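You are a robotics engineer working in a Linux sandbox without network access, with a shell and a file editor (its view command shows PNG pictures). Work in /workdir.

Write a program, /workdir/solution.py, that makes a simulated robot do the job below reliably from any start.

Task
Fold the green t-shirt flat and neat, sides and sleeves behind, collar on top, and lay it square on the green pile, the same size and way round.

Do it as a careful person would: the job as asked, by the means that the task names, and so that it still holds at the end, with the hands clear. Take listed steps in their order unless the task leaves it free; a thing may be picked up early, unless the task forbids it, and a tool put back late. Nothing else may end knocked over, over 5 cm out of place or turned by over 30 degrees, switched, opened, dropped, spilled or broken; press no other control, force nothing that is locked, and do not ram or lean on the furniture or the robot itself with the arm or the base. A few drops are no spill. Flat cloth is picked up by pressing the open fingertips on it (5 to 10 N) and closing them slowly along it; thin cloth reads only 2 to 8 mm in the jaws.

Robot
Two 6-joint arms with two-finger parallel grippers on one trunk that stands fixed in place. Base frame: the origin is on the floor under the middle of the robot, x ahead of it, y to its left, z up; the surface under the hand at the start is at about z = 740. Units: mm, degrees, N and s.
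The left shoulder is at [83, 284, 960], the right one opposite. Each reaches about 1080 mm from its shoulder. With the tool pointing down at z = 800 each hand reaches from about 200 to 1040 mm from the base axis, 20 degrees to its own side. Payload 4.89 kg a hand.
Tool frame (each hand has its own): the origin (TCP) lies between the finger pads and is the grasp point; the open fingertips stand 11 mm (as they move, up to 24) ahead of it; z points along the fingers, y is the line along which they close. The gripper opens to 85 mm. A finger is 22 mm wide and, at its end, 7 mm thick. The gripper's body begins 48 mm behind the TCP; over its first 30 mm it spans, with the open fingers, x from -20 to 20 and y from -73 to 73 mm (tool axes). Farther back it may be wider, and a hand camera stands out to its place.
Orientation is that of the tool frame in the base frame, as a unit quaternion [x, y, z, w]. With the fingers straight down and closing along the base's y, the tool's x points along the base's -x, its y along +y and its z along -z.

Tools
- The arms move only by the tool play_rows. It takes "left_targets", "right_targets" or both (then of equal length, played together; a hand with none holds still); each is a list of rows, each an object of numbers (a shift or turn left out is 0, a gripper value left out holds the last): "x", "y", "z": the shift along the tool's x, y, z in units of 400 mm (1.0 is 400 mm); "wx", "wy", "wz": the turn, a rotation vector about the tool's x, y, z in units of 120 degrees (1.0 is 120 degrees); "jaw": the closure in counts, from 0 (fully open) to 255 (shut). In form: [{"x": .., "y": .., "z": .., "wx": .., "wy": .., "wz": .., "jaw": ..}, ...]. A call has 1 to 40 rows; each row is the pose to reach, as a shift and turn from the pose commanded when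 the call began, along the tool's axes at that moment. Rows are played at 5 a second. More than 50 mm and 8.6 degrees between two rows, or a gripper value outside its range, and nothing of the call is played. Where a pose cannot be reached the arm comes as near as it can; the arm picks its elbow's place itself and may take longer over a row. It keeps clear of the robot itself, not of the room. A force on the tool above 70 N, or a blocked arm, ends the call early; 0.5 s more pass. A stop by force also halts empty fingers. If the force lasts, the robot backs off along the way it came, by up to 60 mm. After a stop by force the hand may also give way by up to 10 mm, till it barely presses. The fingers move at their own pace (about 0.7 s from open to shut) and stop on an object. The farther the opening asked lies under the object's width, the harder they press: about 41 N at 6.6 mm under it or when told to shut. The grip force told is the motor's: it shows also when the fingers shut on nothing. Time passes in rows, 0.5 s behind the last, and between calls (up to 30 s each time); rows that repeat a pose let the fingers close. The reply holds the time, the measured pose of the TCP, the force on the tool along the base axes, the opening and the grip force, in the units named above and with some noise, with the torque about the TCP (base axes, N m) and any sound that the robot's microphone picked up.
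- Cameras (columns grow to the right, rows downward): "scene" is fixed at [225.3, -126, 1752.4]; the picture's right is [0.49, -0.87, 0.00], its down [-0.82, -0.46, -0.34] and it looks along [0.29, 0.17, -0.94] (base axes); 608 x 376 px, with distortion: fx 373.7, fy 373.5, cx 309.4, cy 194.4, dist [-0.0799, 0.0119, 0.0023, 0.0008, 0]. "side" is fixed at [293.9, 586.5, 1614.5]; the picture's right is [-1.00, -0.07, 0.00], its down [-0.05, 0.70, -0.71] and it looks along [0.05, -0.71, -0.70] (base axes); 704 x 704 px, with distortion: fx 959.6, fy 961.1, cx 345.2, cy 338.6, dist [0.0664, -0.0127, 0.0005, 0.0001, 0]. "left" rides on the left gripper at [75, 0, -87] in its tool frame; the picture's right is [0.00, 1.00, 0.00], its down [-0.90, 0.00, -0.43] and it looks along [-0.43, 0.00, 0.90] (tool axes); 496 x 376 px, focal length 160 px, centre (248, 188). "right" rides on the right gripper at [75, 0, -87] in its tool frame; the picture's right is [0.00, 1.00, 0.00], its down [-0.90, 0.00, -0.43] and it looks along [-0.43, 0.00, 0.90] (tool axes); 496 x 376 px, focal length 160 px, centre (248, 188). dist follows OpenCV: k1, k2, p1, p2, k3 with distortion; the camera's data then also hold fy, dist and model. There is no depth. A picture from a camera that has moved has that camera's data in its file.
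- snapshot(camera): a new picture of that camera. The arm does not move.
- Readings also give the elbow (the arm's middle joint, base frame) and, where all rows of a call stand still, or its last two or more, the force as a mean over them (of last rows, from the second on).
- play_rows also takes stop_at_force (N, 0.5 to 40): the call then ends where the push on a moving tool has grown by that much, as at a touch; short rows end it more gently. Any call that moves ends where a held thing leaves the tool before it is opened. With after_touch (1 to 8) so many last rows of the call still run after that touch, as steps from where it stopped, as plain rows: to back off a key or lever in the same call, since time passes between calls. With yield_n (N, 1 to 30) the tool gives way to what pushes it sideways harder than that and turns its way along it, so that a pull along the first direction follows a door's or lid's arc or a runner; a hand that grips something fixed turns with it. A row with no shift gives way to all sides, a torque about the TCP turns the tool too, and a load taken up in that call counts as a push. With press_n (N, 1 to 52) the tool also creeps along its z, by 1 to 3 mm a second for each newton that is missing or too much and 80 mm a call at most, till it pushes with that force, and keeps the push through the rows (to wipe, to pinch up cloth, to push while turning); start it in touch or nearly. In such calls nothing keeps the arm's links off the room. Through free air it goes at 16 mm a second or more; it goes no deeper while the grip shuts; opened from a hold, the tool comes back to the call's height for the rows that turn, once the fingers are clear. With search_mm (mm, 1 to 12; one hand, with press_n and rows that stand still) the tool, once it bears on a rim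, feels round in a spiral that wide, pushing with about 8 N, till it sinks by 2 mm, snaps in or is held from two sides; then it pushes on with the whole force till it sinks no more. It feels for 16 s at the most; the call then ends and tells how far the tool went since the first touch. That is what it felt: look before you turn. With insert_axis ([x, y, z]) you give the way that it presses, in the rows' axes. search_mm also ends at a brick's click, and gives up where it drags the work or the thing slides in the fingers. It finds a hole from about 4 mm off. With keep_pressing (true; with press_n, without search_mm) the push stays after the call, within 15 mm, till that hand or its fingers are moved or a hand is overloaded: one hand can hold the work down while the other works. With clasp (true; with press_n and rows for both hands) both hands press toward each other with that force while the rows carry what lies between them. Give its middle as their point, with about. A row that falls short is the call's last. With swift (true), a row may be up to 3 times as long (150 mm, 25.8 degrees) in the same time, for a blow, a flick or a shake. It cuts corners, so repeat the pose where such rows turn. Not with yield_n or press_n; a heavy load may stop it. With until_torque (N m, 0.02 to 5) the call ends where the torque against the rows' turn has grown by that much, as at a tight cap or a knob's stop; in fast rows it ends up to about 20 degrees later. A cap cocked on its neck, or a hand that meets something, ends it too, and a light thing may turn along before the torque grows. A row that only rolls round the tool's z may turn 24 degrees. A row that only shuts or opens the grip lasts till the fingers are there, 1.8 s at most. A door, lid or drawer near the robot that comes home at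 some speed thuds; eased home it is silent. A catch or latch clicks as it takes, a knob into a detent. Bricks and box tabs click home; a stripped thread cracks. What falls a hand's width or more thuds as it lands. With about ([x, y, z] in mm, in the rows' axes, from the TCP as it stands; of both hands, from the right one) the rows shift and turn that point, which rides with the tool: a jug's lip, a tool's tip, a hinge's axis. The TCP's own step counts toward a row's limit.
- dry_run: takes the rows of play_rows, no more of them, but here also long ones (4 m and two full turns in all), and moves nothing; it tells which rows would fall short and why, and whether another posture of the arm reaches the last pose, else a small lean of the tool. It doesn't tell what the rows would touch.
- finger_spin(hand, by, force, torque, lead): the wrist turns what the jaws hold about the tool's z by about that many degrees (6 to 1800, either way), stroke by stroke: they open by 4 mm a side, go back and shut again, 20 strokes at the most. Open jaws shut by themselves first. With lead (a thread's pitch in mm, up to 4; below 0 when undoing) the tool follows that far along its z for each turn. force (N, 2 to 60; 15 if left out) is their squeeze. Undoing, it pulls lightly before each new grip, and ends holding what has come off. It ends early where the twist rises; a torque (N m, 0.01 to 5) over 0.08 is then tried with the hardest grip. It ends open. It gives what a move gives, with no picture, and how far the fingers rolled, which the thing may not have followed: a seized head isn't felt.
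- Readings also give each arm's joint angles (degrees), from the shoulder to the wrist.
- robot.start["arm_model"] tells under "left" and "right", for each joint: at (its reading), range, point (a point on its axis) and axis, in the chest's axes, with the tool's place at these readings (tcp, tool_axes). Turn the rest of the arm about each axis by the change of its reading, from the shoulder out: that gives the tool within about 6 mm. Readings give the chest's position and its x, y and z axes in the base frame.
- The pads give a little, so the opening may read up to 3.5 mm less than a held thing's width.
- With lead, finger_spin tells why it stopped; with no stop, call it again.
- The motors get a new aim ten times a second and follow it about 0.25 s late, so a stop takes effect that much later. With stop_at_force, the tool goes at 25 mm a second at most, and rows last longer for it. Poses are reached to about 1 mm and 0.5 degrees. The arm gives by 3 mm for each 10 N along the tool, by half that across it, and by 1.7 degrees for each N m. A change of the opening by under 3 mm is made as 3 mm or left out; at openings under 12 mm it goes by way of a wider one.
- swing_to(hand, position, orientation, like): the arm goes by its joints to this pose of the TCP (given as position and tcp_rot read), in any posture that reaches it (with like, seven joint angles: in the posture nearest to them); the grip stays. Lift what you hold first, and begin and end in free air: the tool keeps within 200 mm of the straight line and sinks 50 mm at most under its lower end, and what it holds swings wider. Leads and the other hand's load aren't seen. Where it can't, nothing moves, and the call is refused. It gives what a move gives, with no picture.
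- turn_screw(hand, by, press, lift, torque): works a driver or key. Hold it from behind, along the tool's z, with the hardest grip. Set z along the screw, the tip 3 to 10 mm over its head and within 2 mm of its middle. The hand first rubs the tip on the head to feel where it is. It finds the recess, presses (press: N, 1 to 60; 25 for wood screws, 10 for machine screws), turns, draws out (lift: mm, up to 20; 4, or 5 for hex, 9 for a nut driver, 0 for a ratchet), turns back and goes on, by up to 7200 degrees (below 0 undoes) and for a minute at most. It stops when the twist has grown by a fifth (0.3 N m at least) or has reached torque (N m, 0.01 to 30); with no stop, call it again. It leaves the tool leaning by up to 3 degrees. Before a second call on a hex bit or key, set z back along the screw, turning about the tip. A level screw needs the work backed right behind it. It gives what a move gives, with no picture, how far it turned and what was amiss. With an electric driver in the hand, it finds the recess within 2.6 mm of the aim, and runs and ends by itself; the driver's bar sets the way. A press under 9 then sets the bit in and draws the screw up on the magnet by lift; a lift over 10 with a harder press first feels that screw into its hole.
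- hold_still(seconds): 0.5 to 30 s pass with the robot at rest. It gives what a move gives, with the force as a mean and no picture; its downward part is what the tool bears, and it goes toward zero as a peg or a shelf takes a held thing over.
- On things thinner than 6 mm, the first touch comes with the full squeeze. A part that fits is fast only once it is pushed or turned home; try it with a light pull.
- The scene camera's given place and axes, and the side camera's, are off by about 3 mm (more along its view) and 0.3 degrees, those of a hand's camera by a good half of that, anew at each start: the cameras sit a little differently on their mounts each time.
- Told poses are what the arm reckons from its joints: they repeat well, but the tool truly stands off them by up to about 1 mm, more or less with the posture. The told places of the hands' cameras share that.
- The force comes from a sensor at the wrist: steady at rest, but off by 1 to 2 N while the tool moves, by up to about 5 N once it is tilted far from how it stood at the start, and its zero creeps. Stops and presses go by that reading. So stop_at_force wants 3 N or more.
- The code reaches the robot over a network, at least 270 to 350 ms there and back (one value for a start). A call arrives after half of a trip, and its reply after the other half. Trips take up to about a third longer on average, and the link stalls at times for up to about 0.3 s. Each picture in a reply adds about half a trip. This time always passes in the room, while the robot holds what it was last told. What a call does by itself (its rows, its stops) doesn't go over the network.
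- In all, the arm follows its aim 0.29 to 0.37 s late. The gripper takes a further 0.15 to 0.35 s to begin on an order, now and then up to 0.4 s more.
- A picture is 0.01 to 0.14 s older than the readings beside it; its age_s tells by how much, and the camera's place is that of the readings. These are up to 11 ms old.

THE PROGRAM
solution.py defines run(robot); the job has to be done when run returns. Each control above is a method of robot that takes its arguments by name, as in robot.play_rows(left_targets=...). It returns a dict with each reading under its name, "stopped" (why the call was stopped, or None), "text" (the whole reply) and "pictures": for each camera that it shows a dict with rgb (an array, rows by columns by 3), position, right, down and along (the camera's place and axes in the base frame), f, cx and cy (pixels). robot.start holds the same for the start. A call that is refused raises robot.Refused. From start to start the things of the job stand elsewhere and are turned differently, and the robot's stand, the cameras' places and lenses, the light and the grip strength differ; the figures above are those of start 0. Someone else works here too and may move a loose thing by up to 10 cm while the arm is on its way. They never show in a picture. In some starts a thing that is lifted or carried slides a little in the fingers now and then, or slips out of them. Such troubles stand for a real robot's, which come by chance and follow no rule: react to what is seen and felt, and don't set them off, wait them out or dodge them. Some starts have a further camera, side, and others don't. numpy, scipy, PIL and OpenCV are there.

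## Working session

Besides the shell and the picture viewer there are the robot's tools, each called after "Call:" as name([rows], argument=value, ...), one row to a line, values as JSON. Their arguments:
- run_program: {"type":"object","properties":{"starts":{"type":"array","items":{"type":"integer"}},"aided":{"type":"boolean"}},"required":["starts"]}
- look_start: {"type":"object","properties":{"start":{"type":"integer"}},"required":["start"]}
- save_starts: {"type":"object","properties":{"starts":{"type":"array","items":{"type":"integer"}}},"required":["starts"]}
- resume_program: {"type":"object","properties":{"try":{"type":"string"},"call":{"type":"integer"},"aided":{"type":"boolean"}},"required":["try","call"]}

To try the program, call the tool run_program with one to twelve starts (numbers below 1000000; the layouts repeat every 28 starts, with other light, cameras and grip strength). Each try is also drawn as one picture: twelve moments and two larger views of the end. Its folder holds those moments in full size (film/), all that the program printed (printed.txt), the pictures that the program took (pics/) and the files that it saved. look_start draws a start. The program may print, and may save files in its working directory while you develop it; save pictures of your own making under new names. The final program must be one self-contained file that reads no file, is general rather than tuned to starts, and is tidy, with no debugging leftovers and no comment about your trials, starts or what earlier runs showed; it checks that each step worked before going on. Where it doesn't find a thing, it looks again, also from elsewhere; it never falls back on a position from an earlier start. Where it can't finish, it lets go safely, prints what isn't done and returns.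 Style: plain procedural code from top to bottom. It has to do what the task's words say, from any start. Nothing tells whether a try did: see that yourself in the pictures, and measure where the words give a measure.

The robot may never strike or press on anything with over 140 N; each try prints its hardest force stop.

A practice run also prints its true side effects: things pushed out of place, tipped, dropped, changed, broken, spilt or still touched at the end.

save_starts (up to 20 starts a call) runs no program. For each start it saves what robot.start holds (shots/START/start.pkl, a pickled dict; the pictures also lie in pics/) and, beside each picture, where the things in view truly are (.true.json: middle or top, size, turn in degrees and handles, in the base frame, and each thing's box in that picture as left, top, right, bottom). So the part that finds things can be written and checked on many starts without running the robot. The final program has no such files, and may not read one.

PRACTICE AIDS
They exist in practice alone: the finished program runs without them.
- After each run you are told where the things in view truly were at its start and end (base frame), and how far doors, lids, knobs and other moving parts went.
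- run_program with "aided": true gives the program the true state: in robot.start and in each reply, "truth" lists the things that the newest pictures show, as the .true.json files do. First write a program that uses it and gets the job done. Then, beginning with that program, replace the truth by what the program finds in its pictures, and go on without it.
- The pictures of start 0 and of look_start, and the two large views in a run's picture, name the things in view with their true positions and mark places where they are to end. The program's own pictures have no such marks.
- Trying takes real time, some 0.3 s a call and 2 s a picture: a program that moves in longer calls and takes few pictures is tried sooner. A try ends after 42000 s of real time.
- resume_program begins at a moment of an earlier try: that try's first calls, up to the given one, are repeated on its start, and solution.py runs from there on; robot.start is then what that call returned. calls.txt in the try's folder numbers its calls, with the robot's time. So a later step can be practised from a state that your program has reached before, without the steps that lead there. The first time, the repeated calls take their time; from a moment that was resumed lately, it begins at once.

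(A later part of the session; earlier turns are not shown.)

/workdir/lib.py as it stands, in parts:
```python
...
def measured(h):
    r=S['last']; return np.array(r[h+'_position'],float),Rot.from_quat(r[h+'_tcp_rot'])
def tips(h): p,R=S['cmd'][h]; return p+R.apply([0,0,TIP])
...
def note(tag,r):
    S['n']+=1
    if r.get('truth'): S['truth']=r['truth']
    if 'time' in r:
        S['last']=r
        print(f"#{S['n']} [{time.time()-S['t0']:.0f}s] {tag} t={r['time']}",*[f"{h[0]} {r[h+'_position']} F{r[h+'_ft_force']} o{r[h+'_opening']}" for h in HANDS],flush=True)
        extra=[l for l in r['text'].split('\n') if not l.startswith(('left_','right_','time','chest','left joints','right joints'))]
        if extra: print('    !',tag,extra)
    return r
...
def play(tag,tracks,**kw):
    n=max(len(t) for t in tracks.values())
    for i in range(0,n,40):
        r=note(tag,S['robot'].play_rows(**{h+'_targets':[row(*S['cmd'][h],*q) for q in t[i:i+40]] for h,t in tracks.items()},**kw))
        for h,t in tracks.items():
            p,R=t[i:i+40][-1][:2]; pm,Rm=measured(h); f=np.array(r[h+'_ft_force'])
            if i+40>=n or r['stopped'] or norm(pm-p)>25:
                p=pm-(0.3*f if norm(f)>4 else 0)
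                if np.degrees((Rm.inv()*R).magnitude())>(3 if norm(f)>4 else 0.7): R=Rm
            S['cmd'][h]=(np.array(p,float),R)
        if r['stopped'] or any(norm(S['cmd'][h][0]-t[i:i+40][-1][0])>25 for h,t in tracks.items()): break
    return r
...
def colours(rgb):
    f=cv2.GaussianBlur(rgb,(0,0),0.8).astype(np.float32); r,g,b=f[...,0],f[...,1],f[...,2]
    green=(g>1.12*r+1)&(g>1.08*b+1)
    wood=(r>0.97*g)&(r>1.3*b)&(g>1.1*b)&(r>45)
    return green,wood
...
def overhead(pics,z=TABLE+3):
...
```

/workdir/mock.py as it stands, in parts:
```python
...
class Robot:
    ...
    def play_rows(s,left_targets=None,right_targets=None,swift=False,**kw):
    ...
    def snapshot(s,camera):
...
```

View /workdir/pics/m3.png

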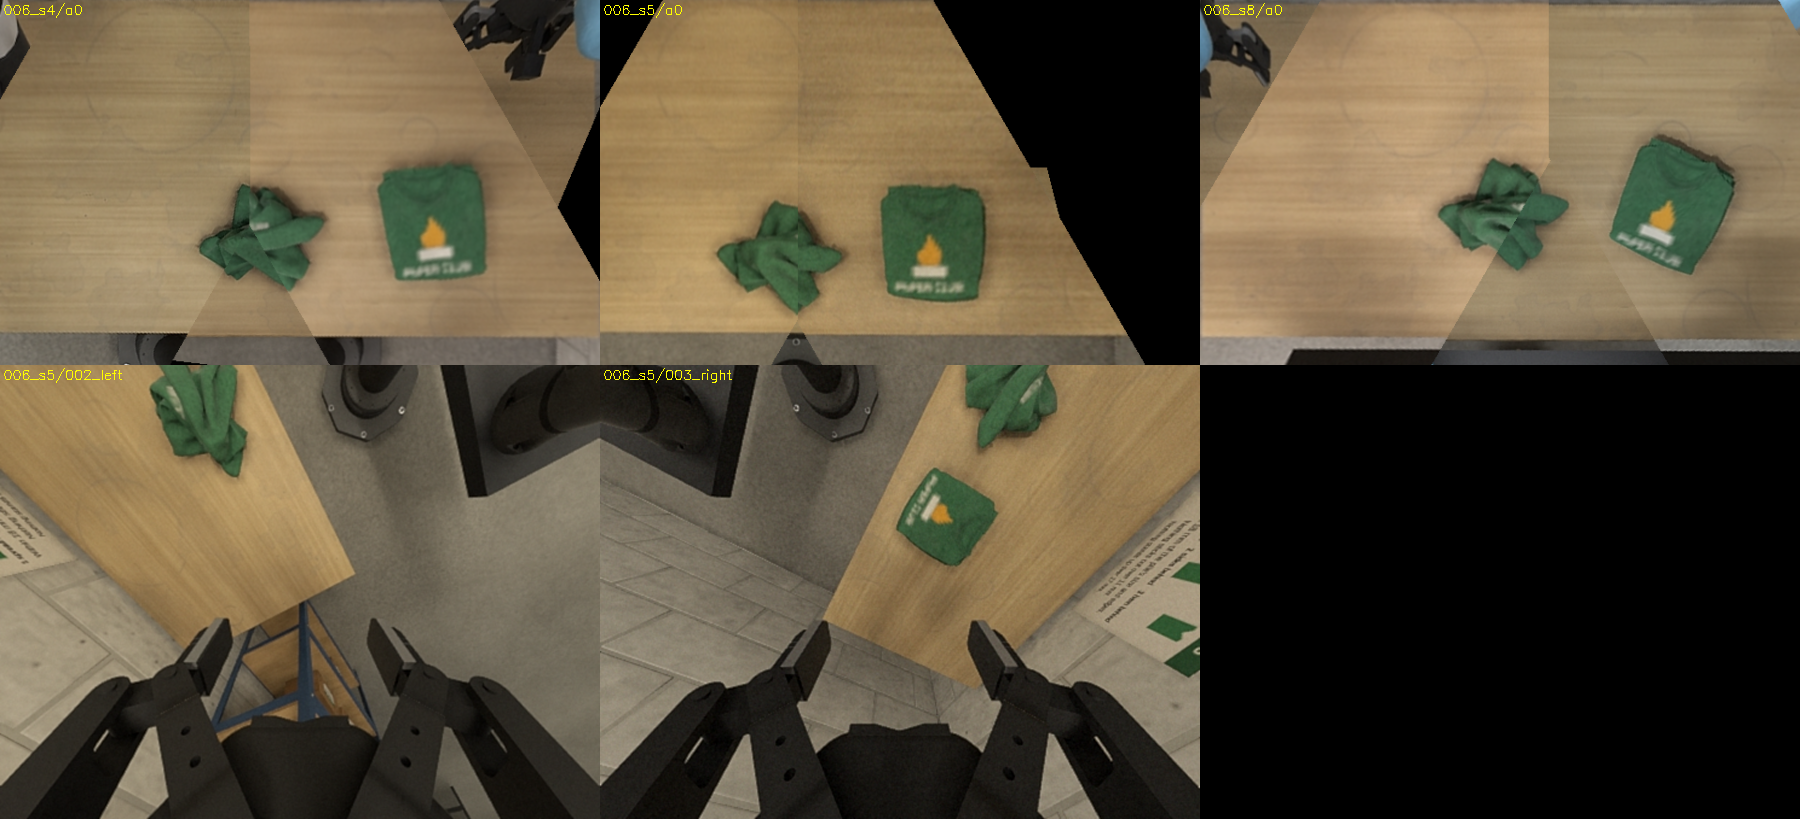

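```bash
cd /workdir; cat > t4.py <<'EOF'
import pickle,glob,numpy as np,cv2
import lib
from lib import *
for f in sorted(glob.glob('runs/006_start*/a2.pkl')):
    pics,t,T=pickle.load(open(f,'rb'))
    for pic in pics:
        im=overhead([pic]); on=(GRID[...,0]>T['near']+15)&(GRID[...,0]<T['far']-15)&(GRID[...,1]<T['left']-15)&(im.sum(-1)>0)
        g,w=colours(im); m=np.median(im[w&on],0); b=cv2.GaussianBlur(im,(0,0),.8)*(np.array([155,128,92])/m)
        G=cv2.erode((g&on).astype(np.uint8),np.ones((7,7)))>0; W=cv2.erode((on&~cv2.dilate(binary_fill_holes(g).astype(np.uint8),np.ones((5,5))).astype(bool)).astype(np.uint8),np.ones((3,3)))>0
        q=lambda a:np.round(np.percentile(a,[.2,50,99.8]),2)
        dark=pic['rgb'][-40:-10,230:270].reshape(-1,3).mean(0)*(np.array([155,128,92])/m)
        print(f[9:17],m,'green r/g',q(b[G][:,0]/b[G][:,1]),'g/b',q(b[G][:,1]/b[G][:,2]),'wood r/g',q(b[W][:,0]/b[W][:,1]),'r/b',q(b[W][:,0]/b[W][:,2]),dark.round(),int(pic['rows']),int(pic['f']),pic['rgb'].shape[:2])
EOF
python3 t4.py; ls runs/006_start5/pics; cat runs/006_start5/pics/002_left.json | tr -d ' \n'; python3 - <<'EOF'
import pickle,numpy as np
for k in range(0,32,3):
    s=pickle.load(open(f'/workdir/shots/{k}/start.pkl','rb')); print(k,[(c,p['rgb'].shape[:2],round(p['f']),'dist' in p) for c,p in s['pictures'].items()])
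EOF
```

```text
start0/a [136. 109.  73.] green r/g [0.6  0.65 0.7 ] g/b [1.35 1.41 1.58] wood r/g [1.17 1.22 1.27] r/b [1.51 1.68 1.82] [22. 19. 15.] 194 160 (376, 496)
start0/a [146. 120.  83.] green r/g [0.57 0.65 0.73] g/b [1.33 1.42 1.62] wood r/g [1.16 1.21 1.39] r/b [1.52 1.68 3.41] [21. 18. 14.] 196 160 (376, 496)
start1/a [146. 127.  96.] green r/g [0.62 0.65 0.71] g/b [1.36 1.43 1.48] wood r/g [1.16 1.21 1.25] r/b [1.54 1.68 1.81] [27. 25. 21.] 196 160 (376, 496)
start1/a [145. 110.  75.] green r/g [0.57 0.65 0.72] g/b [1.31 1.42 1.67] wood r/g [1.14 1.2  1.4 ] r/b [1.48 1.67 3.74] [24. 20. 17.] 194 160 (376, 496)
start11/ [147. 123.  88.] green r/g [0.53 0.64 0.71] g/b [1.35 1.42 1.66] wood r/g [1.16 1.2  1.24] r/b [1.53 1.67 1.79] [26. 24. 20.] 194 160 (376, 496)
start11/ [127. 115.  86.] green r/g [0.54 0.63 0.7 ] g/b [1.33 1.42 1.54] wood r/g [1.15 1.19 1.36] r/b [1.53 1.66 3.04] [19. 18. 14.] 195 160 (376, 496)
start15/ [184. 159. 118.] green r/g [0.64 0.67 0.74] g/b [1.35 1.43 1.49] wood r/g [1.19 1.21 1.25] r/b [1.56 1.68 1.82] [31. 28. 24.] 195 160 (376, 496)
start15/ [171. 145. 106.] green r/g [0.64 0.66 0.72] g/b [1.36 1.43 1.49] wood r/g [1.18 1.21 1.26] r/b [1.53 1.67 1.83] [27. 24. 21.] 195 160 (376, 496)
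start2/a [153. 125.  90.] green r/g [0.52 0.65 0.72] g/b [1.34 1.43 1.78] wood r/g [1.16 1.21 1.26] r/b [1.54 1.68 1.82] [26. 23. 19.] 195 160 (376, 496)
start2/a [143. 116.  82.] green r/g [0.58 0.65 0.73] g/b [1.32 1.41 1.59] wood r/g [1.16 1.21 1.32] r/b [1.51 1.67 2.48] [19. 16. 12.] 195 160 (376, 496)
start23/ [171. 147. 110.] green r/g [0.62 0.66 0.73] g/b [1.35 1.43 1.54] wood r/g [1.17 1.21 1.26] r/b [1.54 1.68 1.83] [28. 25. 21.] 195 160 (376, 496)
start23/ [162. 133.  96.] green r/g [0.59 0.66 0.72] g/b [1.33 1.41 1.58] wood r/g [1.16 1.21 1.38] r/b [1.51 1.67 3.23] [24. 21. 17.] 194 160 (376, 496)
start3/a [181. 164. 130.] green r/g [0.61 0.66 0.73] g/b [1.34 1.43 1.52] wood r/g [1.18 1.21 1.4 ] r/b [1.53 1.68 3.52] [27. 25. 21.] 195 160 (376, 496)
start3/a [175. 155. 118.] green r/g [0.63 0.66 0.72] g/b [1.35 1.41 1.45] wood r/g [1.1  1.21 1.4 ] r/b [1.31 1.67 3.56] [23. 21. 17.] 196 160 (376, 496)
start7/a [164. 137.  98.] green r/g [0.63 0.66 0.72] g/b [1.36 1.42 1.51] wood r/g [1.16 1.21 1.4 ] r/b [1.52 1.68 3.36] [26. 23. 19.] 195 160 (376, 496)
start7/a [168. 144. 103.] green r/g [0.62 0.66 0.73] g/b [1.33 1.41 1.49] wood r/g [1.06 1.21 1.42] r/b [1.17 1.68 3.71] [23. 20. 16.] 193 160 (376, 496)
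start9/a [163. 135.  94.] green r/g [0.63 0.66 0.73] g/b [1.34 1.41 1.54] wood r/g [1.11 1.22 1.43] r/b [1.39 1.68 3.7 ] [26. 23. 19.] 196 160 (376, 496)
start9/a [168. 145. 103.] green r/g [0.62 0.66 0.72] g/b [1.34 1.41 1.5 ] wood r/g [1.06 1.21 1.42] r/b [1.17 1.68 3.71] [22. 19. 15.] 194 160 (376, 496)
000_left.json
000_left.png
000_right.json
000_right.png
000_scene.json
000_scene.png
000_side.json
000_side.png
002_left.json
002_left.png
003_right.json
003_right.png
013_right.json
013_right.png
{"position":[599.9,330.3,1360.3],"right":[-0.8642,0.5032,-0.0002],"down":[0.462,0.7936,0.3958],"along":[0.1993,0.3419,-0.9183],"f":160.3,"cx":248.0,"cy":188.0,"age_s":0.051}0 [('scene', (376, 608), 374, True), ('right', (376, 496), 160, False), ('left', (376, 496), 160, False), ('side', (704, 704), 960, True)]
3 [('scene', (376, 608), 472, True), ('right', (376, 496), 160, False), ('left', (376, 496), 160, False), ('side', (704, 704), 960, True)]
6 [('scene', (376, 608), 486, True), ('right', (376, 496), 160, False), ('left', (376, 496), 160, False), ('side', (704, 704), 960, True)]
9 [('scene', (376, 608), 451, True), ('right', (376, 496), 160, False), ('left', (376, 496), 160, False), ('side', (704, 704), 960, True)]
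12 [('scene', (376, 608), 486, True), ('right', (376, 496), 160, False), ('left', (376, 496), 160, False), ('side', (704, 704), 960, True)]
15 [('scene', (376, 608), 419, True), ('right', (376, 496), 160, False), ('left', (376, 496), 160, False), ('side', (704, 704), 960, True)]
18 [('scene', (376, 608), 486, True), ('right', (376, 496), 160, False), ('left', (376, 496), 160, False), ('side', (704, 704), 960, True)]
21 [('scene', (376, 608), 406, True), ('right', (376, 496), 160, False), ('left', (376, 496), 160, False), ('side', (704, 704), 858, True)]
24 [('scene', (376, 608), 486, True), ('right', (376, 496), 160, False), ('left', (376, 496), 160, False), ('side', (704, 704), 960, True)]
27 [('scene', (376, 608), 486, True), ('right', (376, 496), 160, False), ('left', (376, 496), 160, False), ('side', (704, 704), 960, True)]
30 [('scene', (376, 608), 486, True), ('right', (376, 496), 160, False), ('left', (376, 496), 160, False), ('side', (704, 704), 960, True)]
```

```bash
cd /workdir; cat > core.py <<'EOF'
"""Spread a crumpled t-shirt, fold it, and lay it square on the pile of folded ones.

Lengths are in mm and angles in degrees, in the robot's base frame.
"""
import itertools

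import cv2
import numpy as np
from scipy.ndimage import binary_fill_holes, gaussian_filter1d
from scipy.spatial.transform import Rotation, Slerp

HANDS = ("left", "right")
SIDE = {"left": 1, "right": -1}
TABLE = 740.0                      # height of the table's top
TIP = 24.0                         # the shut fingertips stand this far ahead of the TCP
HEM, LENGTH = 350.0, 475.0         # rough width and length of the spread shirt
WOOD = np.array([155.0, 128.0, 92.0])  # the table's colour, to which each camera is balanced
UP = np.array([0.0, 0.0, 1.0])
DOWN = Rotation.from_quat([0, 1, 0, 0])

state = {}
VAR = {}


# ---------------------------------------------------------------- geometry

def xy(x, y):
    return np.array([x, y], float)


def at(point, z):
    return np.array([point[0], point[1], z], float)


def norm(v):
    return np.linalg.norm(v, axis=-1)


def unit(v):
    return v / np.maximum(norm(v), 1e-9)[..., None]


def wrap(angle):
    return (angle + 180) % 360 - 180


def bearing(v):
    return np.degrees(np.arctan2(v[..., 1], v[..., 0]))


def toward(angle):
    return xy(np.cos(np.radians(angle)), np.sin(np.radians(angle)))


def left_of(v):
    return xy(-v[1], v[0])


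# ---------------------------------------------------------------- a model of the arms

RADII = np.repeat([68, 58, 58, 42, 46, 46, 46, 22, 18, 24], 6)
# Ways to hold the tool, as (turn, direction of lean, lean). In the level ones both fingertips touch the table.
FREE = np.array([(turn, way, lean) for turn in (0, -30, 30, -60, 60) for lean in (0, 7, 14, 22, 30, 40, 50, 62, 76, 90)
                 for way in (range(-180, 180, 45) if lean else [0])], float)
LEVEL = np.array([(turn, 0, lean) for turn in range(-75, 76, 15) for lean in range(-52, 53, 4)], float)


def heading(hand, p):
    """The direction of the arm's plane when its wrist is over p."""
    dx, dy = p[..., 0] - 60, p[..., 1] - 420 * SIDE[hand]
    return np.degrees(np.arctan2(dy, dx) + SIDE[hand] * np.arcsin(134 / np.maximum(np.hypot(dx, dy), 140)))


def arm(hand, p, rot):
    """For tool poses: beads along the links, the room left to limits and furniture, and the last joint's angle."""
    p = np.atleast_2d(p)
    x, y, z = rot.as_matrix().reshape(-1, 3, 3).transpose(2, 0, 1)
    wrist2 = p - 242 * z
    a = np.radians(heading(hand, wrist2))
    out = np.stack([np.cos(a), np.sin(a), 0 * a], -1)
    across = np.cross(UP, out)
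    inward = -SIDE[hand] * across
    link = unit(np.cross(z, across))
    wrist1 = wrist2 - 100 * link
    base = np.array([60, 420 * SIDE[hand], 960]) + 0 * p
    radius, rise = ((wrist1 - base) * out).sum(1), wrist1[:, 2] - 960
    reach = np.hypot(radius, rise)
    c = np.clip(reach, 60, 816)
    a = np.arctan2(rise, radius) + np.arccos(np.clip((425 ** 2 + c * c - 392 ** 2) / (850 * c), -1, 1))
    elbow = base + 425 * (np.cos(a)[:, None] * out + np.sin(a)[:, None] * UP)
    fore = base + radius[:, None] * out + rise[:, None] * UP
    links = [(base - 170 * UP, base + 20 * UP), (base + 138 * inward, elbow + 138 * inward),
             (elbow + 150 * inward, elbow), (elbow, fore), (fore - 15 * inward, wrist1), (wrist1 - 20 * link, wrist2),
             (wrist2 - 20 * z, p - 75 * z), (p - 55 * z - 45 * y, p - 55 * z + 45 * y), (p - 55 * z, p + 15 * z),
             (p - 100 * z, p - 90 * z + 78 * x)]
    beads = np.stack([s + (e - s) * t for s, e in links for t in np.linspace(0, 1, 6)], 1)
    roll = np.degrees(np.arctan2((x * np.cross(z, link)).sum(1), -(x * link).sum(1)))
    itself = (norm(beads[:, 24:, None] - beads[:, None, :12]) - RADII[24:, None] - RADII[:12]).min((1, 2))
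    trunk = (np.maximum(beads[:, 24:, 0] - 175, beads[:, 24:, 2] - 805) - RADII[24:]).min(1)
    wall = (state["table"]["far"] - beads[..., 0] - RADII).min(1)
    height = beads[..., 2] - RADII - TABLE
    room = np.min([798 - reach, radius - 170, (168 - abs(roll)) * 3, itself - 25, trunk - 15, wall - 20,
                   height[:, 12:42].min(1) - 15, height[:, -1] - 8, (norm(np.cross(z, across)) - 0.35) * 200], 0)
    return beads, room, roll


def roll_of(hand, pose):
    return arm(hand, *pose)[2][0]


def gap(left, right):
    """The least distance between the two arms, from their beads."""
    a, b = left[..., 12:, :], right[..., 12:, :]
    square = (a * a).sum(-1)[..., :, None] + (b * b).sum(-1)[..., None, :] - 2 * a @ np.swapaxes(b, -1, -2)
    return (np.sqrt(np.maximum(square, 0)) - RADII[12:, None] - RADII[12:]).min((-1, -2))


def stances(hand, tip, yaw, tilt=None):
    """Tool poses with the fingertips at tip that close along yaw + 90. With a tilt, they are poses to pinch in."""
    plane = heading(hand, tip)
    turn, way, lean = (FREE if tilt is None else LEVEL).T
    yaw = plane + np.clip(yaw - plane, -165, 165) + turn
    way = plane + way if tilt is None else yaw
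    rot = Rotation.from_euler("ZYZ", np.c_[way, -lean, yaw - way], degrees=True) * DOWN
    rot = rot * Rotation.from_euler("x", -(tilt or 0), degrees=True)
    z = rot.apply(UP)
    p = tip - TIP * z + np.outer(11 * norm(z[:, :2]), UP)
    beads, room, _ = arm(hand, p, rot)
    cost = abs(turn) / 12 + abs(lean) / 8 + np.maximum(-room, 0) + 100 * (abs(yaw - plane) > 166)
    return dict(p=p, rot=rot, z=z, beads=beads, room=room, cost=cost, turn=turn)


def choose(options, before):
    """The cheapest stance for each hand that keeps the arms apart: their numbers and the cost."""
    costs = [o["cost"] + (0 if z is None else 4 * norm(o["z"] - z)) for o, z in zip(options, before)]
    picks = [np.argmin(c) for c in costs]
    if len(options) == 1 or gap(*[o["beads"][i] for o, i in zip(options, picks)]) > 30:
        return picks, sum(c.min() for c in costs)
    i, j = [np.argsort(c)[:40] for c in costs]
    apart = gap(options[0]["beads"][i, None].astype(np.float32), options[1]["beads"][None, j].astype(np.float32))
    both = costs[0][i, None] + costs[1][j] + np.maximum(30 - apart, 0) / 2
    a, b = np.unravel_index(np.argmin(both), both.shape)
    return [i[a], j[b]], both[a, b]


def plan(ways, holding=(), tilt=0):
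    """Tool poses for ways of (fingertip point, closing direction). A way begins with a pinch unless the hand is holding.

    Returns the poses of each hand and a cost, which is high where the arms cannot follow.
    """
    choices = []
    for hand, way in ways.items():
        points, yaws = [w[0] for w in way], np.array([w[1] - 90.0 for w in way])
        rolls = yaws - heading(hand, np.array(points))
        halves = sorted(range(-5, 6), key=lambda k: abs(rolls + 180 * k).max())[:2]
        if hand in holding:
            halves = [round((roll_of(hand, state["pose"][hand]) - rolls[0]) / 180)]
        choices.append([])
        for k in halves:
            first, turn = None, 0
            if hand not in holding:
                first = stances(hand, points[0], yaws[0] + 180 * k, tilt * (-1) ** k)
                turn = first["turn"][np.argmin(first["cost"])]
            steps = [stances(hand, p, a + 180 * k + turn) for p, a in zip(points, yaws)]
            twist = abs(rolls + 180 * k + turn)
            choices[-1].append(([first or steps[0]] + steps[1:], np.maximum(twist - 165, 0).sum() / 8 + twist.mean() / 100))
    best = None
    for combination in itertools.product(*choices):
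        total, before = sum(c[1] for c in combination), [None] * len(ways)
        poses = {hand: [] for hand in ways}
        for options in zip(*[c[0] for c in combination]):
            picks, cost = choose(options, before)
            total, before = total + cost, [o["z"][i] for o, i in zip(options, picks)]
            for hand, o, i in zip(ways, options, picks):
                poses[hand].append((o["p"][i], o["rot"][i]))
        if best is None or total < best[1]:
            best = poses, total
    return best


def rest_pose(hand):
    return np.array([470.0, 470.0 * SIDE[hand], 1080.0]), DOWN


def viewpoint(hand, point, height, yaw):
    """A tool pose from which the hand's camera looks down on the point from that height."""
    place, ray = state["camera"][hand]
    plane = heading(hand, point)
    turn, way, lean = FREE.T
    rot = Rotation.from_euler("ZYZ", np.c_[plane + way, -lean, yaw + turn - plane - way], degrees=True) * DOWN
    rot = rot * Rotation.align_vectors([UP], [ray])[0]
    p = point - rot.apply(place + height * ray)
    i = np.argmin(abs(turn) / 30 + lean / 8 + np.maximum(-arm(hand, p, rot)[1], 0))
    return p[i], rot[i]


# ---------------------------------------------------------------- moving

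def measured(hand):
    reading = state["reading"]
    return np.array(reading[hand + "_position"], float), Rotation.from_quat(reading[hand + "_tcp_rot"])


def fingertips(hand):
    p, rot = state["pose"][hand]
    return p + TIP * rot.apply(UP)


def holds(hand):
    return 0.8 < state["reading"][hand + "_opening"] < 22


def shifted(pose, shift):
    return pose[0] + shift, pose[1]


def play(tracks, openings=None, **options):
    """Play a pose a row for each hand. Returns whether the rows ran to their end."""
    def row(origin, pose, opening):
        shift = origin[1].inv().apply(pose[0] - origin[0]) / 400
        turn = (origin[1].inv() * pose[1]).as_rotvec(degrees=True) / 120
        values = dict(zip(("x", "y", "z", "wx", "wy", "wz"), map(float, [*shift, *turn])))
        if opening is not None:
            values["jaw"] = float(np.interp(opening, [0, 14, 29.5, 49.2, 72.4, 85], [255, 200, 160, 107, 40, 0]))
        return values

    count = max(map(len, tracks.values()))
    openings = np.broadcast_to(openings, count)
    for start in range(0, count, 40):
        part = slice(start, start + 40)
        rows = {hand + "_targets": [row(state["pose"][hand], *step) for step in zip(track[part], openings[part])]
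                for hand, track in tracks.items()}
        state["reading"] = state["robot"].play_rows(**rows, **options)
        arrived = not state["reading"]["stopped"]
        for hand, track in tracks.items():
            (p, rot), (aim, aimed) = measured(hand), track[part][-1]
            force = np.array(state["reading"][hand + "_ft_force"])
            loaded = norm(force) > 4
            off = np.degrees((rot.inv() * aimed).magnitude())
            state["pose"][hand] = p - 0.3 * force * loaded, rot if off > (3 if loaded else 0.7) else aimed
            arrived = arrived and (norm(p - aim) < 12 or "press_n" in options)
        if not arrived:
            return False
    return True


def unwound(hand, start, end):
    """Poses from start to end such that the last joint does not pass its stop."""
    a, b = roll_of(hand, start), roll_of(hand, end)
    def spin(angle):
        return Rotation.from_euler("z", angle, degrees=True)
    lean = Slerp([0, 1], Rotation.concatenate([start[1] * spin(a), end[1] * spin(b)]))
    steps = np.linspace(0, 1, int(abs(b - a) // 50) + 2)[1:]
    return [(start[0] + (end[0] - start[0]) * t, lean(t) * spin(-a - (b - a) * t)) for t in steps]


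def paced(ways, step):
    """Rows of at most that length through the poses of each hand, which the hands pass together."""
    keys = {}
    for hand, way in ways.items():
        times, poses = [0.0], [state["pose"][hand]]
        for i, pose in enumerate(way):
            more = unwound(hand, poses[-1], pose)
            poses += more
            times += list(i + np.arange(1, len(more) + 1) / len(more))
        keys[hand] = times, np.array([q[0] for q in poses]), Slerp(times, Rotation.concatenate([q[1] for q in poses]))

    def sample(hand, t):
        times, points, turns = keys[hand]
        return np.stack([np.interp(t, times, c) for c in points.T], -1), turns(t)

    times = np.unique(np.round(np.concatenate([k[0] for k in keys.values()]), 9))
    rows = np.full(len(times) - 1, 1e-3)
    for hand in ways:
        p, rot = sample(hand, times)
        turned = np.degrees((rot[:-1].inv() * rot[1:]).magnitude())
        rows = np.max([rows, norm(np.diff(p, axis=0)) / step, turned / (8.2 * max(step / 48, 1))], 0)
    rows = np.r_[0, np.cumsum(rows)]
    for count in itertools.count(1):
        ramp = np.arange(1, count + 1)
        speed = np.minimum(1, np.minimum(ramp, ramp[::-1]) / 2.5)
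        if speed.sum() >= rows[-1]:
            break
    times = np.interp(np.cumsum(speed) / speed.sum() * rows[-1], rows, times)
    return {hand: sample(hand, times) for hand in ways}


def move(ways, step=48, opening=None, **options):
    tracks = {hand: [(p[i], rot[i]) for i in range(len(p))] for hand, (p, rot) in paced(ways, step).items()}
    if step > 50:
        tracks = {hand: track + track[-1:] for hand, track in tracks.items()}
        options["swift"] = True
    return play(tracks, opening, **options)


def travel(goals, opening=None):
    """Bring empty hands to poses, high over the cloth, and one after the other where they would meet."""
    def high(pose):
        return shifted(pose, max(0, TABLE + 170 - pose[0][2]) * UP)

    def clearance(ways):
        poses = {hand: state["pose"][hand] for hand in HANDS} | paced(ways, 60)
        left, right = [arm(hand, *poses[hand]) for hand in HANDS]
        return min(gap(left[0], right[0]).min() - 20, left[1].min() + 25, right[1].min() + 25, 0)

    routes = [{hand: [high(goal)] for hand, goal in goals.items()}]
    for lead in goals:
        for wait in (lambda hand: high(state["pose"][hand]), rest_pose):
            routes.append({hand: [high(goal) if hand == lead else wait(hand), high(goal)] for hand, goal in goals.items()})
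    routes.append({hand: [rest_pose(hand), high(goal)] for hand, goal in goals.items()})
    for lead in goals:
        routes.append({hand: [rest_pose(hand), high(goal) if hand == lead else rest_pose(hand), high(goal)]
                       for hand, goal in goals.items()})
    for _ in range(2):
        best = None
        for route in routes:
            ways = {hand: [high(state["pose"][hand])] + way + [goals[hand]] for hand, way in route.items()}
            score = clearance(ways)
            if best is None or score > best[0] + 3:
                best = score, ways
            if score == 0:
                break
        if move(best[1], 80, opening):
            return True
        routes = routes[1 + 2 * len(goals):]
    return False


def let_go(hands=HANDS):
    play({hand: [state["pose"][hand]] for hand in hands}, 30)


def set_down():
    """After a slip: lower what the hands still hold onto the table, and let go."""
    hands = [hand for hand in HANDS if holds(hand)]
    if hands:
        move({hand: [shifted(state["pose"][hand], min(0, TABLE + 110 - fingertips(hand)[2]) * UP)] for hand in hands})
    let_go()


def pinch(poses, view=None, opening=45, sweep=None, force=7):
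    """Press the open fingertips on the cloth at the first pose of each hand, and shut them."""
    if not travel({hand: shifted(way[0], 55 * UP) for hand, way in poses.items()}, opening):
        return False
    if view is not None and not still_there(view, next(iter(poses))):
        return False
    move({hand: way[:1] for hand, way in poses.items()}, 25)
    if sweep is None:
        play({hand: [state["pose"][hand]] for hand in poses}, 0, press_n=force)
    else:
        play({hand: [shifted(state["pose"][hand], at(sweep[hand], 0) * t) for t in (0, 0.25, 0.5, 0.75, 1, 1, 1)] for hand in poses},
             opening * np.array([0.75, 0.5, 0.25, 0, 0, 0, 0]), press_n=force)
    if all(holds(hand) for hand in poses):
        return True
    let_go(poses)
    return False


def carry(poses, start=1, end=None, step=48):
    """Move hands that hold cloth through their poses. Returns whether they still hold it."""
    move({hand: way[start:end] for hand, way in poses.items()}, step)
    return all(holds(hand) for hand in poses)


# ---------------------------------------------------------------- seeing

PIXEL = 2.0
GRID = np.stack(np.meshgrid(1400 - PIXEL * np.arange(660), 950 - PIXEL * np.arange(1000), indexing="ij"), -1).astype(np.float32)


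def to_pixels(points):
    return (GRID[0, 0] - points)[..., ::-1] / PIXEL


def project(picture, points):
    """Columns and rows at which the picture shows the points."""
    d = points - np.asarray(picture["position"], np.float32)
    x, y, z = [d @ np.asarray(picture[axis], np.float32) for axis in ("right", "down", "along")]
    x, y = x / np.maximum(z, 1e-3), y / np.maximum(z, 1e-3)
    if "dist" in picture:
        k1, k2, p1, p2, k3 = map(float, picture["dist"])
        r2 = np.minimum(x * x + y * y, 2)
        k = 1 + r2 * (k1 + r2 * (k2 + r2 * k3))
        x, y = x * k + 2 * p1 * x * y + p2 * (r2 + 2 * x * x), y * k + p1 * (r2 + 2 * y * y) + 2 * p2 * x * y
    return picture["cx"] + picture["f"] * x, picture["cy"] + picture.get("fy", picture["f"]) * y


def look(hand, picture=None):
    """A picture from the hand's camera, cut off above the fingers. Notes where the camera sits on the hand."""
    picture = dict(picture or state["robot"].snapshot(camera=hand)["pictures"][hand], name=hand)
    p, rot = measured(hand)
    rows = int(project(picture, p + rot.apply([14, 0, 27]))[1])
    picture["whole"], picture["rgb"] = picture["rgb"], picture["rgb"][:rows]
    middle = np.tan(np.arctan((np.array([0, rows]) - picture["cy"]) / picture["f"]).mean())
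    ray = unit(picture["along"] + middle * np.array(picture["down"]))
    state["camera"][hand] = rot.inv().apply(picture["position"] - p), rot.inv().apply(ray)
    return picture


def sample(picture, points):
    """The picture's colours at a grid of points, and where it shows them."""
    cols, rows = [np.clip(c, -9, 9999).astype(np.float32) for c in project(picture, points)]
    height, width = picture["rgb"].shape[:2]
    seen = (cols > 1) & (cols < width - 2) & (rows > 1) & (rows < height - 2)
    return cv2.remap(picture["rgb"].astype(np.float32), cols, rows, cv2.INTER_CUBIC), seen


def woodlike(image):
    r, g, b = np.moveaxis(image, -1, 0)
    return (r > 0.97 * g) & (r > 1.3 * b) & (g > 1.1 * b) & (r > 45)


def on_table(margin=6):
    t, x, y = state["table"], GRID[..., 0], GRID[..., 1]
    return (x > t["near"] + margin) & (x < t["far"] - margin) & (y < t["left"] - margin) & (y > t["right"] + margin)


def overhead(pictures, z=TABLE + 4):
    """The pictures drawn onto the level plane at height z, with masks of what they show there."""
    points = np.dstack([GRID, np.full(GRID.shape[:2], z, np.float32)])
    image, best = np.zeros_like(points), np.full(GRID.shape[:2], np.inf)
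    for picture in pictures:
        colours, seen = sample(picture, points)
        wood = colours[seen & on_table() & woodlike(colours)]
        if len(wood) > 5000:
            state["balance"][picture["name"]] = WOOD / np.median(wood, 0)
        d = points - np.asarray(picture["position"], np.float32)
        cost = norm(d) / picture["f"] + 3 * norm(d[..., :2]) / abs(d[..., 2])
        take = seen & (cost < best)
        image[take], best[take] = colours[take] * state["balance"].get(picture["name"], 1), cost[take]
    r, g, b = np.moveaxis(cv2.GaussianBlur(image, (0, 0), 0.7), -1, 0)
    green = (r < 0.97 * g) & (g > 1.15 * b) & (g > 20)
    flame = (r > 2.6 * b) & (r > 1.2 * g) & (r > 110)
    white = (b > 0.8 * r) & (b > 140) & on_table()
    cloth = cv2.morphologyEx((green | flame | white).astype(np.uint8), cv2.MORPH_CLOSE, disc(5)) > 0
    return dict(image=image, seen=np.isfinite(best), green=green, flame=flame, white=white, wood=woodlike(image), z=z,
                cloth=binary_fill_holes(cloth & on_table(-8)), eyes=[np.array(p["position"]) for p in pictures])


def disc(radius):
    size = 2 * round(radius / PIXEL) + 1
    return cv2.getStructuringElement(cv2.MORPH_ELLIPSE, (size, size))


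def blobs(mask, radius=3, least=4000):
    """The parts of a mask that a disc fits into, the largest first."""
    mask = cv2.morphologyEx(mask.astype(np.uint8), cv2.MORPH_OPEN, disc(radius))
    _, labels, stats, _ = cv2.connectedComponentsWithStats(mask, connectivity=4)
    return [labels == i for i in np.argsort(-stats[:, 4]) if i and stats[i, 4] * PIXEL ** 2 > least]


def outline(mask):
    """Points every 2 mm round a blob, with the blob on their left."""
    contour = max(cv2.findContours(mask.astype(np.uint8), cv2.RETR_EXTERNAL, cv2.CHAIN_APPROX_NONE)[0], key=len)[:, 0]
    points = gaussian_filter1d(GRID[contour[:, 1], contour[:, 0]].astype(float), 1.5, axis=0, mode="wrap")
    if cv2.contourArea(points.astype(np.float32), oriented=True) < 0:
        points = points[::-1]
    run = np.r_[0, np.cumsum(norm(np.diff(points, axis=0)))]
    points = np.stack([np.interp(np.arange(0, run[-1], 2), run, c) for c in points.T], -1)
    ahead = unit(np.roll(points, -2, 0) - np.roll(points, 2, 0))
    return points + ahead[:, ::-1] * [1, -1] * PIXEL / 2


def survey(centre, height=420, z=TABLE + 4):
    """Look down on the table round the centre with both hands."""
    travel({hand: viewpoint(hand, at(centre + xy(0, SIDE[hand] * 0.45 * height), z), height, 90 * SIDE[hand]) for hand in HANDS})
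    return overhead([look(hand) for hand in HANDS], z)


def still_there(view, hand):
    """Whether the cloth under the hand lies as it did in the view."""
    picture = look(hand)
    now = overhead([dict(picture, rgb=picture["whole"])], view["z"])
    near = (norm(GRID - fingertips(hand)[:2]) < 70) & now["seen"] & view["seen"]
    gone = now["wood"] & ~now["cloth"] & (cv2.erode(view["cloth"].astype(np.uint8), disc(14)) > 0)
    come = now["green"] & (cv2.dilate(view["cloth"].astype(np.uint8), disc(35)) == 0)
    return (near & (gone | come)).sum() * PIXEL ** 2 < 500


def table_edges(view):
    parts = blobs(view["green"] | view["wood"], 8)
    if not parts:
        return None
    columns, rows = parts[0].sum(0), parts[0].sum(1)
    ys = GRID[0, columns > 0.75 * np.percentile(columns[columns > 0], 60), 1]
    xs = GRID[rows > 0.6 * rows.max(), 0, 0]
    return dict(near=float(xs.min()), far=float(xs.max()), left=float(ys.max()), right=float(ys.min()))


def scan_table():
    """Look over the whole table from high up."""
    x = state["table"]["near"] + 370
    travel({hand: viewpoint(hand, at((x, 330 * SIDE[hand]), TABLE), 620, 0) for hand in HANDS})
    return [look(hand) for hand in HANDS]


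def find_table():
    state["table"] = dict(near=100, far=1400, left=950, right=-1050)
    start = state["robot"].start["pictures"]
    pictures = [look(hand, start.get(hand)) for hand in HANDS] + [dict(start["scene"], name="scene")]
    views = [overhead([picture], TABLE) for picture in pictures]
    edges = table_edges({key: np.any([view[key] for view in views], 0) for key in ("green", "wood")})
    if edges:
        state["table"]["near"] = edges["near"] - 60
    pictures = scan_table()
    edges = table_edges(overhead(pictures, TABLE))
    state["table"].update(edges or {})
    return edges and overhead(pictures, TABLE + 20)


def edge_lines(points, centre, ahead):
    """The median distances of an outline's four sides from a centre: ahead, left, behind, right."""
    distances = []
    for direction in (ahead, left_of(ahead), -ahead, -left_of(ahead)):
        out, along = (points - centre) @ direction, (points - centre) @ left_of(direction)
        distances.append(np.median(out[(out > 0) & (abs(along) < 0.6 * abs(along).max())]))
    return np.array(distances)


def rectangle(points, ahead):
    """The rectangle that an outline follows, turned as nearly as possible toward ahead."""
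    centre = (points.min(0) + points.max(0)) / 2
    for _ in range(3):
        slopes = []
        for direction in (left_of(ahead), -ahead, -left_of(ahead)):
            out, along = (points - centre) @ direction, (points - centre) @ left_of(direction)
            side = (out > 0) & (abs(along) < 0.65 * abs(along).max())
            slopes.append(np.polyfit(along[side], out[side], 1)[0])
        ahead = toward(bearing(ahead) - np.degrees(np.arctan(np.mean(slopes))))
        front, left, back, right = edge_lines(points, centre, ahead)
        centre = centre + ahead * (front - back) / 2 + left_of(ahead) * (left - right) / 2
    return dict(centre=centre, ahead=ahead, length=front + back, width=left + right)


def logo(view, mask):
    """The middle of the flame within a mask and the direction in which it points, or None."""
    flames = blobs(view["flame"] & mask, 2, 400)
    if not flames:
        return None
    flame = GRID[flames[0]].mean(0)
    bars = blobs(view["white"] & mask & (norm(GRID - flame) < 75), 3, 300)
    return (flame, unit(flame - GRID[bars[0]].mean(0))) if bars else None


def spot_pile(view):
    """The middle of the squarest piece of cloth that shows a logo, or None."""
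    best = None
    for part in blobs(view["cloth"], 30, 25000):
        points = outline(part).astype(np.float32)
        centre, size, _ = cv2.minAreaRect(points)
        fill = cv2.contourArea(points) / (size[0] * size[1])
        if fill > 0.82 and (view["flame"] & part).any() and (best is None or fill > best[0]):
            best = fill, np.array(centre)
    return best and best[1]


def top_height(pictures, centre):
    """The height at which two pictures agree on the print round the centre."""
    patch = np.stack(np.meshgrid(np.arange(-60, 61, 2), np.arange(-60, 61, 2)), -1) + centre
    heights, scores = np.arange(TABLE, TABLE + 150), []
    for z in heights:
        points = np.dstack([patch, np.full(patch.shape[:2], z)])
        a, b = [sample(picture, points)[0][..., 0].ravel() for picture in pictures]
        scores.append(np.corrcoef(a, b)[0, 1])
    return heights[np.nanargmax(scores)]


def measure_pile(centre):
    """Look at the pile from close by. Returns its rectangle, with ahead toward the collar, or None."""
    for _ in range(3):
        pictures = []
        for shift in (xy(-130, 0), xy(0, 0)):
            travel({"left": rest_pose("left"), "right": viewpoint("right", at(centre, TABLE + 40), 330, -90)}
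                   if pictures else {"left": rest_pose("left"), "right": viewpoint("right", at(centre + xy(0, -100), TABLE + 40), 330, -90)})
            pictures.append(look("right"))
        view = overhead(pictures[1:], TABLE + 40)
        parts = [part for part in blobs(view["cloth"], 20, 25000) if logo(view, part)]
        if not parts:
            return None
        part = min(parts, key=lambda part: norm(GRID[part].mean(0) - centre))
        seen_at, flame = GRID[part].mean(0).astype(float), logo(view, part)[0]
        if norm(seen_at - centre) < 35:
            top = top_height(pictures, flame)
            view = overhead(pictures[1:], top - 3)
            part = min(blobs(view["cloth"], 20, 25000), key=lambda part: norm(GRID[part].mean(0) - centre))
            mark = logo(view, part)
            return mark and dict(rectangle(outline(part), mark[1]), top=top, flame=mark[0])
        centre = seen_at
    return None


def pile_corners(margin=0):
    pile = state["pile"]
    ahead, left = pile["ahead"] * (pile["length"] / 2 + margin), left_of(pile["ahead"]) * (pile["width"] / 2 + margin)
    return pile["centre"] + np.array([ahead + left, ahead - left, -ahead - left, -ahead + left])


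def pile_shadow(view):
    """The part of a view that the pile fills."""
    foot, mask = pile_corners(16), np.zeros(GRID.shape[:2], np.uint8)
    eye = min(view["eyes"], key=lambda eye: norm(eye[:2] - state["pile"]["centre"]))
    top = eye[:2] + (foot - eye[:2]) * (eye[2] - view["z"]) / (eye[2] - state["pile"]["top"])
    cv2.fillConvexPoly(mask, cv2.convexHull(to_pixels(np.r_[foot, top]).astype(np.int32)), 1)
    return mask > 0


def shirt_in(view):
    """The mask of the shirt in a view, or None."""
    parts = blobs(view["cloth"] & ~pile_shadow(view))
    return parts[0] if parts else None


def find_shirt(centre):
    """Look for the shirt round the centre, then all over the table. Returns a view that has all of it, and its mask."""
    for _ in range(3):
        view = survey(centre)
        mask = shirt_in(view)
        if mask is not None and view["seen"][cv2.dilate(mask.astype(np.uint8), disc(8)) > 0].all():
            break
        if mask is None:
            mask = shirt_in(overhead(scan_table()))
        if mask is None:
            return view, None
        centre = GRID[mask].mean(0).astype(float)
    return view, shirt_in(view)


def tip_grip(points, i, inset=14):
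    """Where to pinch the tip at point i of an outline, and the direction into the cloth."""
    inward = unit(points[np.arange(i - 22, i + 23) % len(points)].mean(0) - points[i])
    ahead = points[(i + 22) % len(points)] - points[i - 22]
    inward = unit(inward + unit(left_of(ahead)))
    return points[i] + inset * inward, bearing(inward)


def find_hem(points):
    """The hem's corners in an outline, in the order of the outline, or None."""
    before, after = points - np.roll(points, 25, 0), np.roll(points, -25, 0) - points
    bend = wrap(bearing(after) - bearing(before))
    corners = [i for i in np.flatnonzero(bend > 50) if bend[i] == bend[np.arange(i - 20, i + 21) % len(points)].max()]
    best = None
    for i, j in itertools.permutations(corners, 2):
        edge = points[np.arange(i, j if j > i else j + len(points)) % len(points)]
        along, width = unit(points[j] - points[i]), norm(points[j] - points[i])
        bulge = abs((edge - points[i]) @ left_of(along)).max()
        if not 0.85 * HEM < width < 1.1 * HEM or bulge > 25:
            continue
        sides = [points[(k + way * np.arange(20, 70)) % len(points)] - points[k] for k, way in ((i, -1), (j, 1))]
        slant = max(abs(wrap(bearing(side) - bearing(along) - 90)).max() for side in sides)
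        if slant < 28 and (best is None or slant + bulge < best[0]):
            best = slant + bulge, points[i], points[j]
    return best and best[1:]


def measure_body(points):
    """The frame of a shirt that lies spread: the hem's middle, the way to the collar, and the length. Else None."""
    hem = find_hem(points)
    if hem is None:
        return None
    origin, ahead = (hem[0] + hem[1]) / 2, left_of(unit(hem[1] - hem[0]))
    for _ in range(2):
        u, v = (points - origin) @ ahead, (points - origin) @ left_of(ahead)
        if not 0.9 * LENGTH < u.max() < 1.1 * LENGTH:
            return None
        sides = [np.median(v[(u > 30) & (u < 200) & (v * way > 0)]) for way in (1, -1)]
        top = (u > 0.7 * LENGTH) & (abs(v) < 160)
        order = np.argsort(v[top])
        def profile(offsets):
            return np.interp(offsets, v[top][order], u[top][order])
        offsets = np.arange(0, 110, 2)
        lopsided, neck = min((np.std(profile(c + offsets) - profile(c - offsets)), c) for c in range(-45, 46))
        collar = origin + ahead * profile(neck) + left_of(ahead) * neck
        waist = origin + ahead * 115 + left_of(ahead) * np.mean(sides)
        origin = origin + ahead * np.median(u[(u < 60) & (abs(v) < 110)])
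        ahead = unit(collar - waist)
        origin = waist + ahead * ((origin - waist) @ ahead)
    return dict(origin=origin, ahead=ahead, length=np.percentile(((points - origin) @ ahead)[top], 92),
                width=sides[0] - sides[1], lopsided=lopsided)
EOF
cat > t5.py <<'EOF'
import pickle,glob,sys,json,time
from core import *
import core
from PIL import Image
def loadpic(f):
    p=json.load(open(f[:-4]+'.json')); p['rgb']=np.array(Image.open(f).convert('RGB')); p['name']=f.split('_')[-1][:-4]
    if p['name'] in HANDS: p['whole']=p['rgb']; p['rgb']=p['rgb'][:195]
    return p
if __name__=='__main__':
  ims=[]
  for f in sorted(glob.glob('runs/006_start*/a[23].pkl')):
    pics,t,T=pickle.load(open(f,'rb')); T['right']=-1000; T['left']=max(T['left'],600); state.update(table=T,balance={})
    for p,h in zip(pics,HANDS): p['name']=h; p['rgb']=p['rgb'][:195]
    t0=time.time(); v=overhead(pics); m=blobs(v['cloth'])[0]; o=outline(m); hem=find_hem(o); b=measure_body(o)
    print(f[9:],'%.2f'%(time.time()-t0),'hem',hem and np.round(hem).tolist(),[c[:2] for c in t['own_corners'][:2]],b and {k:np.round(x,2).tolist() for k,x in b.items()},t['neck'] if b else '',int(m.sum()*4/1000), logo(v,m) is not None)
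EOF
python3 t5.py
```

```text
start0/a2.pkl 0.20 hem [[603.0, -116.0], [687.0, 210.0]] [[686.0, 217.0], [612.0, -111.0]] None  119 False
start0/a3.pkl 0.15 hem [[384.0, -187.0], [714.0, -173.0]] [[727.0, -176.0], [396.0, -183.0]] {'origin': [538.6, -172.9], 'ahead': [0.04, 1.0], 'length': 462.23, 'width': 329.2, 'lopsided': 2.34} [551.0, 282.0, 742.0] 153 False
start1/a2.pkl 0.14 hem [[589.0, -131.0], [647.0, 196.0]] [[649.0, 198.0], [589.0, -127.0]] None  108 False
start1/a3.pkl 0.14 hem [[380.0, -175.0], [707.0, -176.0]] [[714.0, -176.0], [388.0, -177.0]] {'origin': [540.97, -170.96], 'ahead': [0.06, 1.0], 'length': 468.74, 'width': 333.61, 'lopsided': 3.61} [561.0, 289.0, 742.0] 159 False
start11/a2.pkl 0.14 hem [[797.0, 20.0], [845.0, 350.0]] [[845.0, 354.0], [792.0, 24.0]] None  121 False
start11/a3.pkl 0.14 hem [[523.0, -60.0], [856.0, -47.0]] [[862.0, -51.0], [537.0, -60.0]] {'origin': [674.5, -44.96], 'ahead': [0.03, 1.0], 'length': 459.39, 'width': 342.42, 'lopsided': 2.89} [677.0, 405.0, 742.0] 161 False
start15/a2.pkl 0.15 hem None [[607.0, 331.0], [422.0, 149.0]] None  92 True
start15/a3.pkl 0.14 hem None [[679.0, 67.0], [414.0, 66.0]] None  68 True
start2/a2.pkl 0.14 hem [[686.0, -12.0], [733.0, 320.0]] [[736.0, 324.0], [691.0, -8.0]] None  121 False
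start2/a3.pkl 0.14 hem [[420.0, -82.0], [750.0, -85.0]] [[752.0, -89.0], [432.0, -84.0]] {'origin': [575.66, -71.73], 'ahead': [0.05, 1.0], 'length': 460.72, 'width': 337.53, 'lopsided': 2.89} [594.0, 381.0, 742.0] 158 False
start23/a2.pkl 0.14 hem [[656.0, -238.0], [749.0, 72.0]] [[750.0, 75.0], [656.0, -230.0]] None  101 False
start23/a3.pkl 0.14 hem [[460.0, -200.0], [787.0, -204.0]] [[792.0, -204.0], [467.0, -199.0]] {'origin': [620.85, -200.94], 'ahead': [0.04, 1.0], 'length': 470.56, 'width': 330.9, 'lopsided': 3.4} [631.0, 261.0, 742.0] 161 False
start3/a2.pkl 0.14 hem None [[706.0, 1.0], [505.0, -159.0]] None  94 True
start3/a3.pkl 0.13 hem None [[772.0, -193.0], [541.0, -19.0]] None  77 True
start7/a2.pkl 0.14 hem None [[650.0, 79.0], [475.0, -140.0]] None  93 True
start7/a3.pkl 0.13 hem None [[721.0, -200.0], [448.0, -202.0]] None  89 True
start9/a2.pkl 0.13 hem None [[618.0, 76.0], [429.0, -132.0]] None  89 True
start9/a3.pkl 0.13 hem None [[688.0, -201.0], [415.0, -207.0]] None  75 True
```

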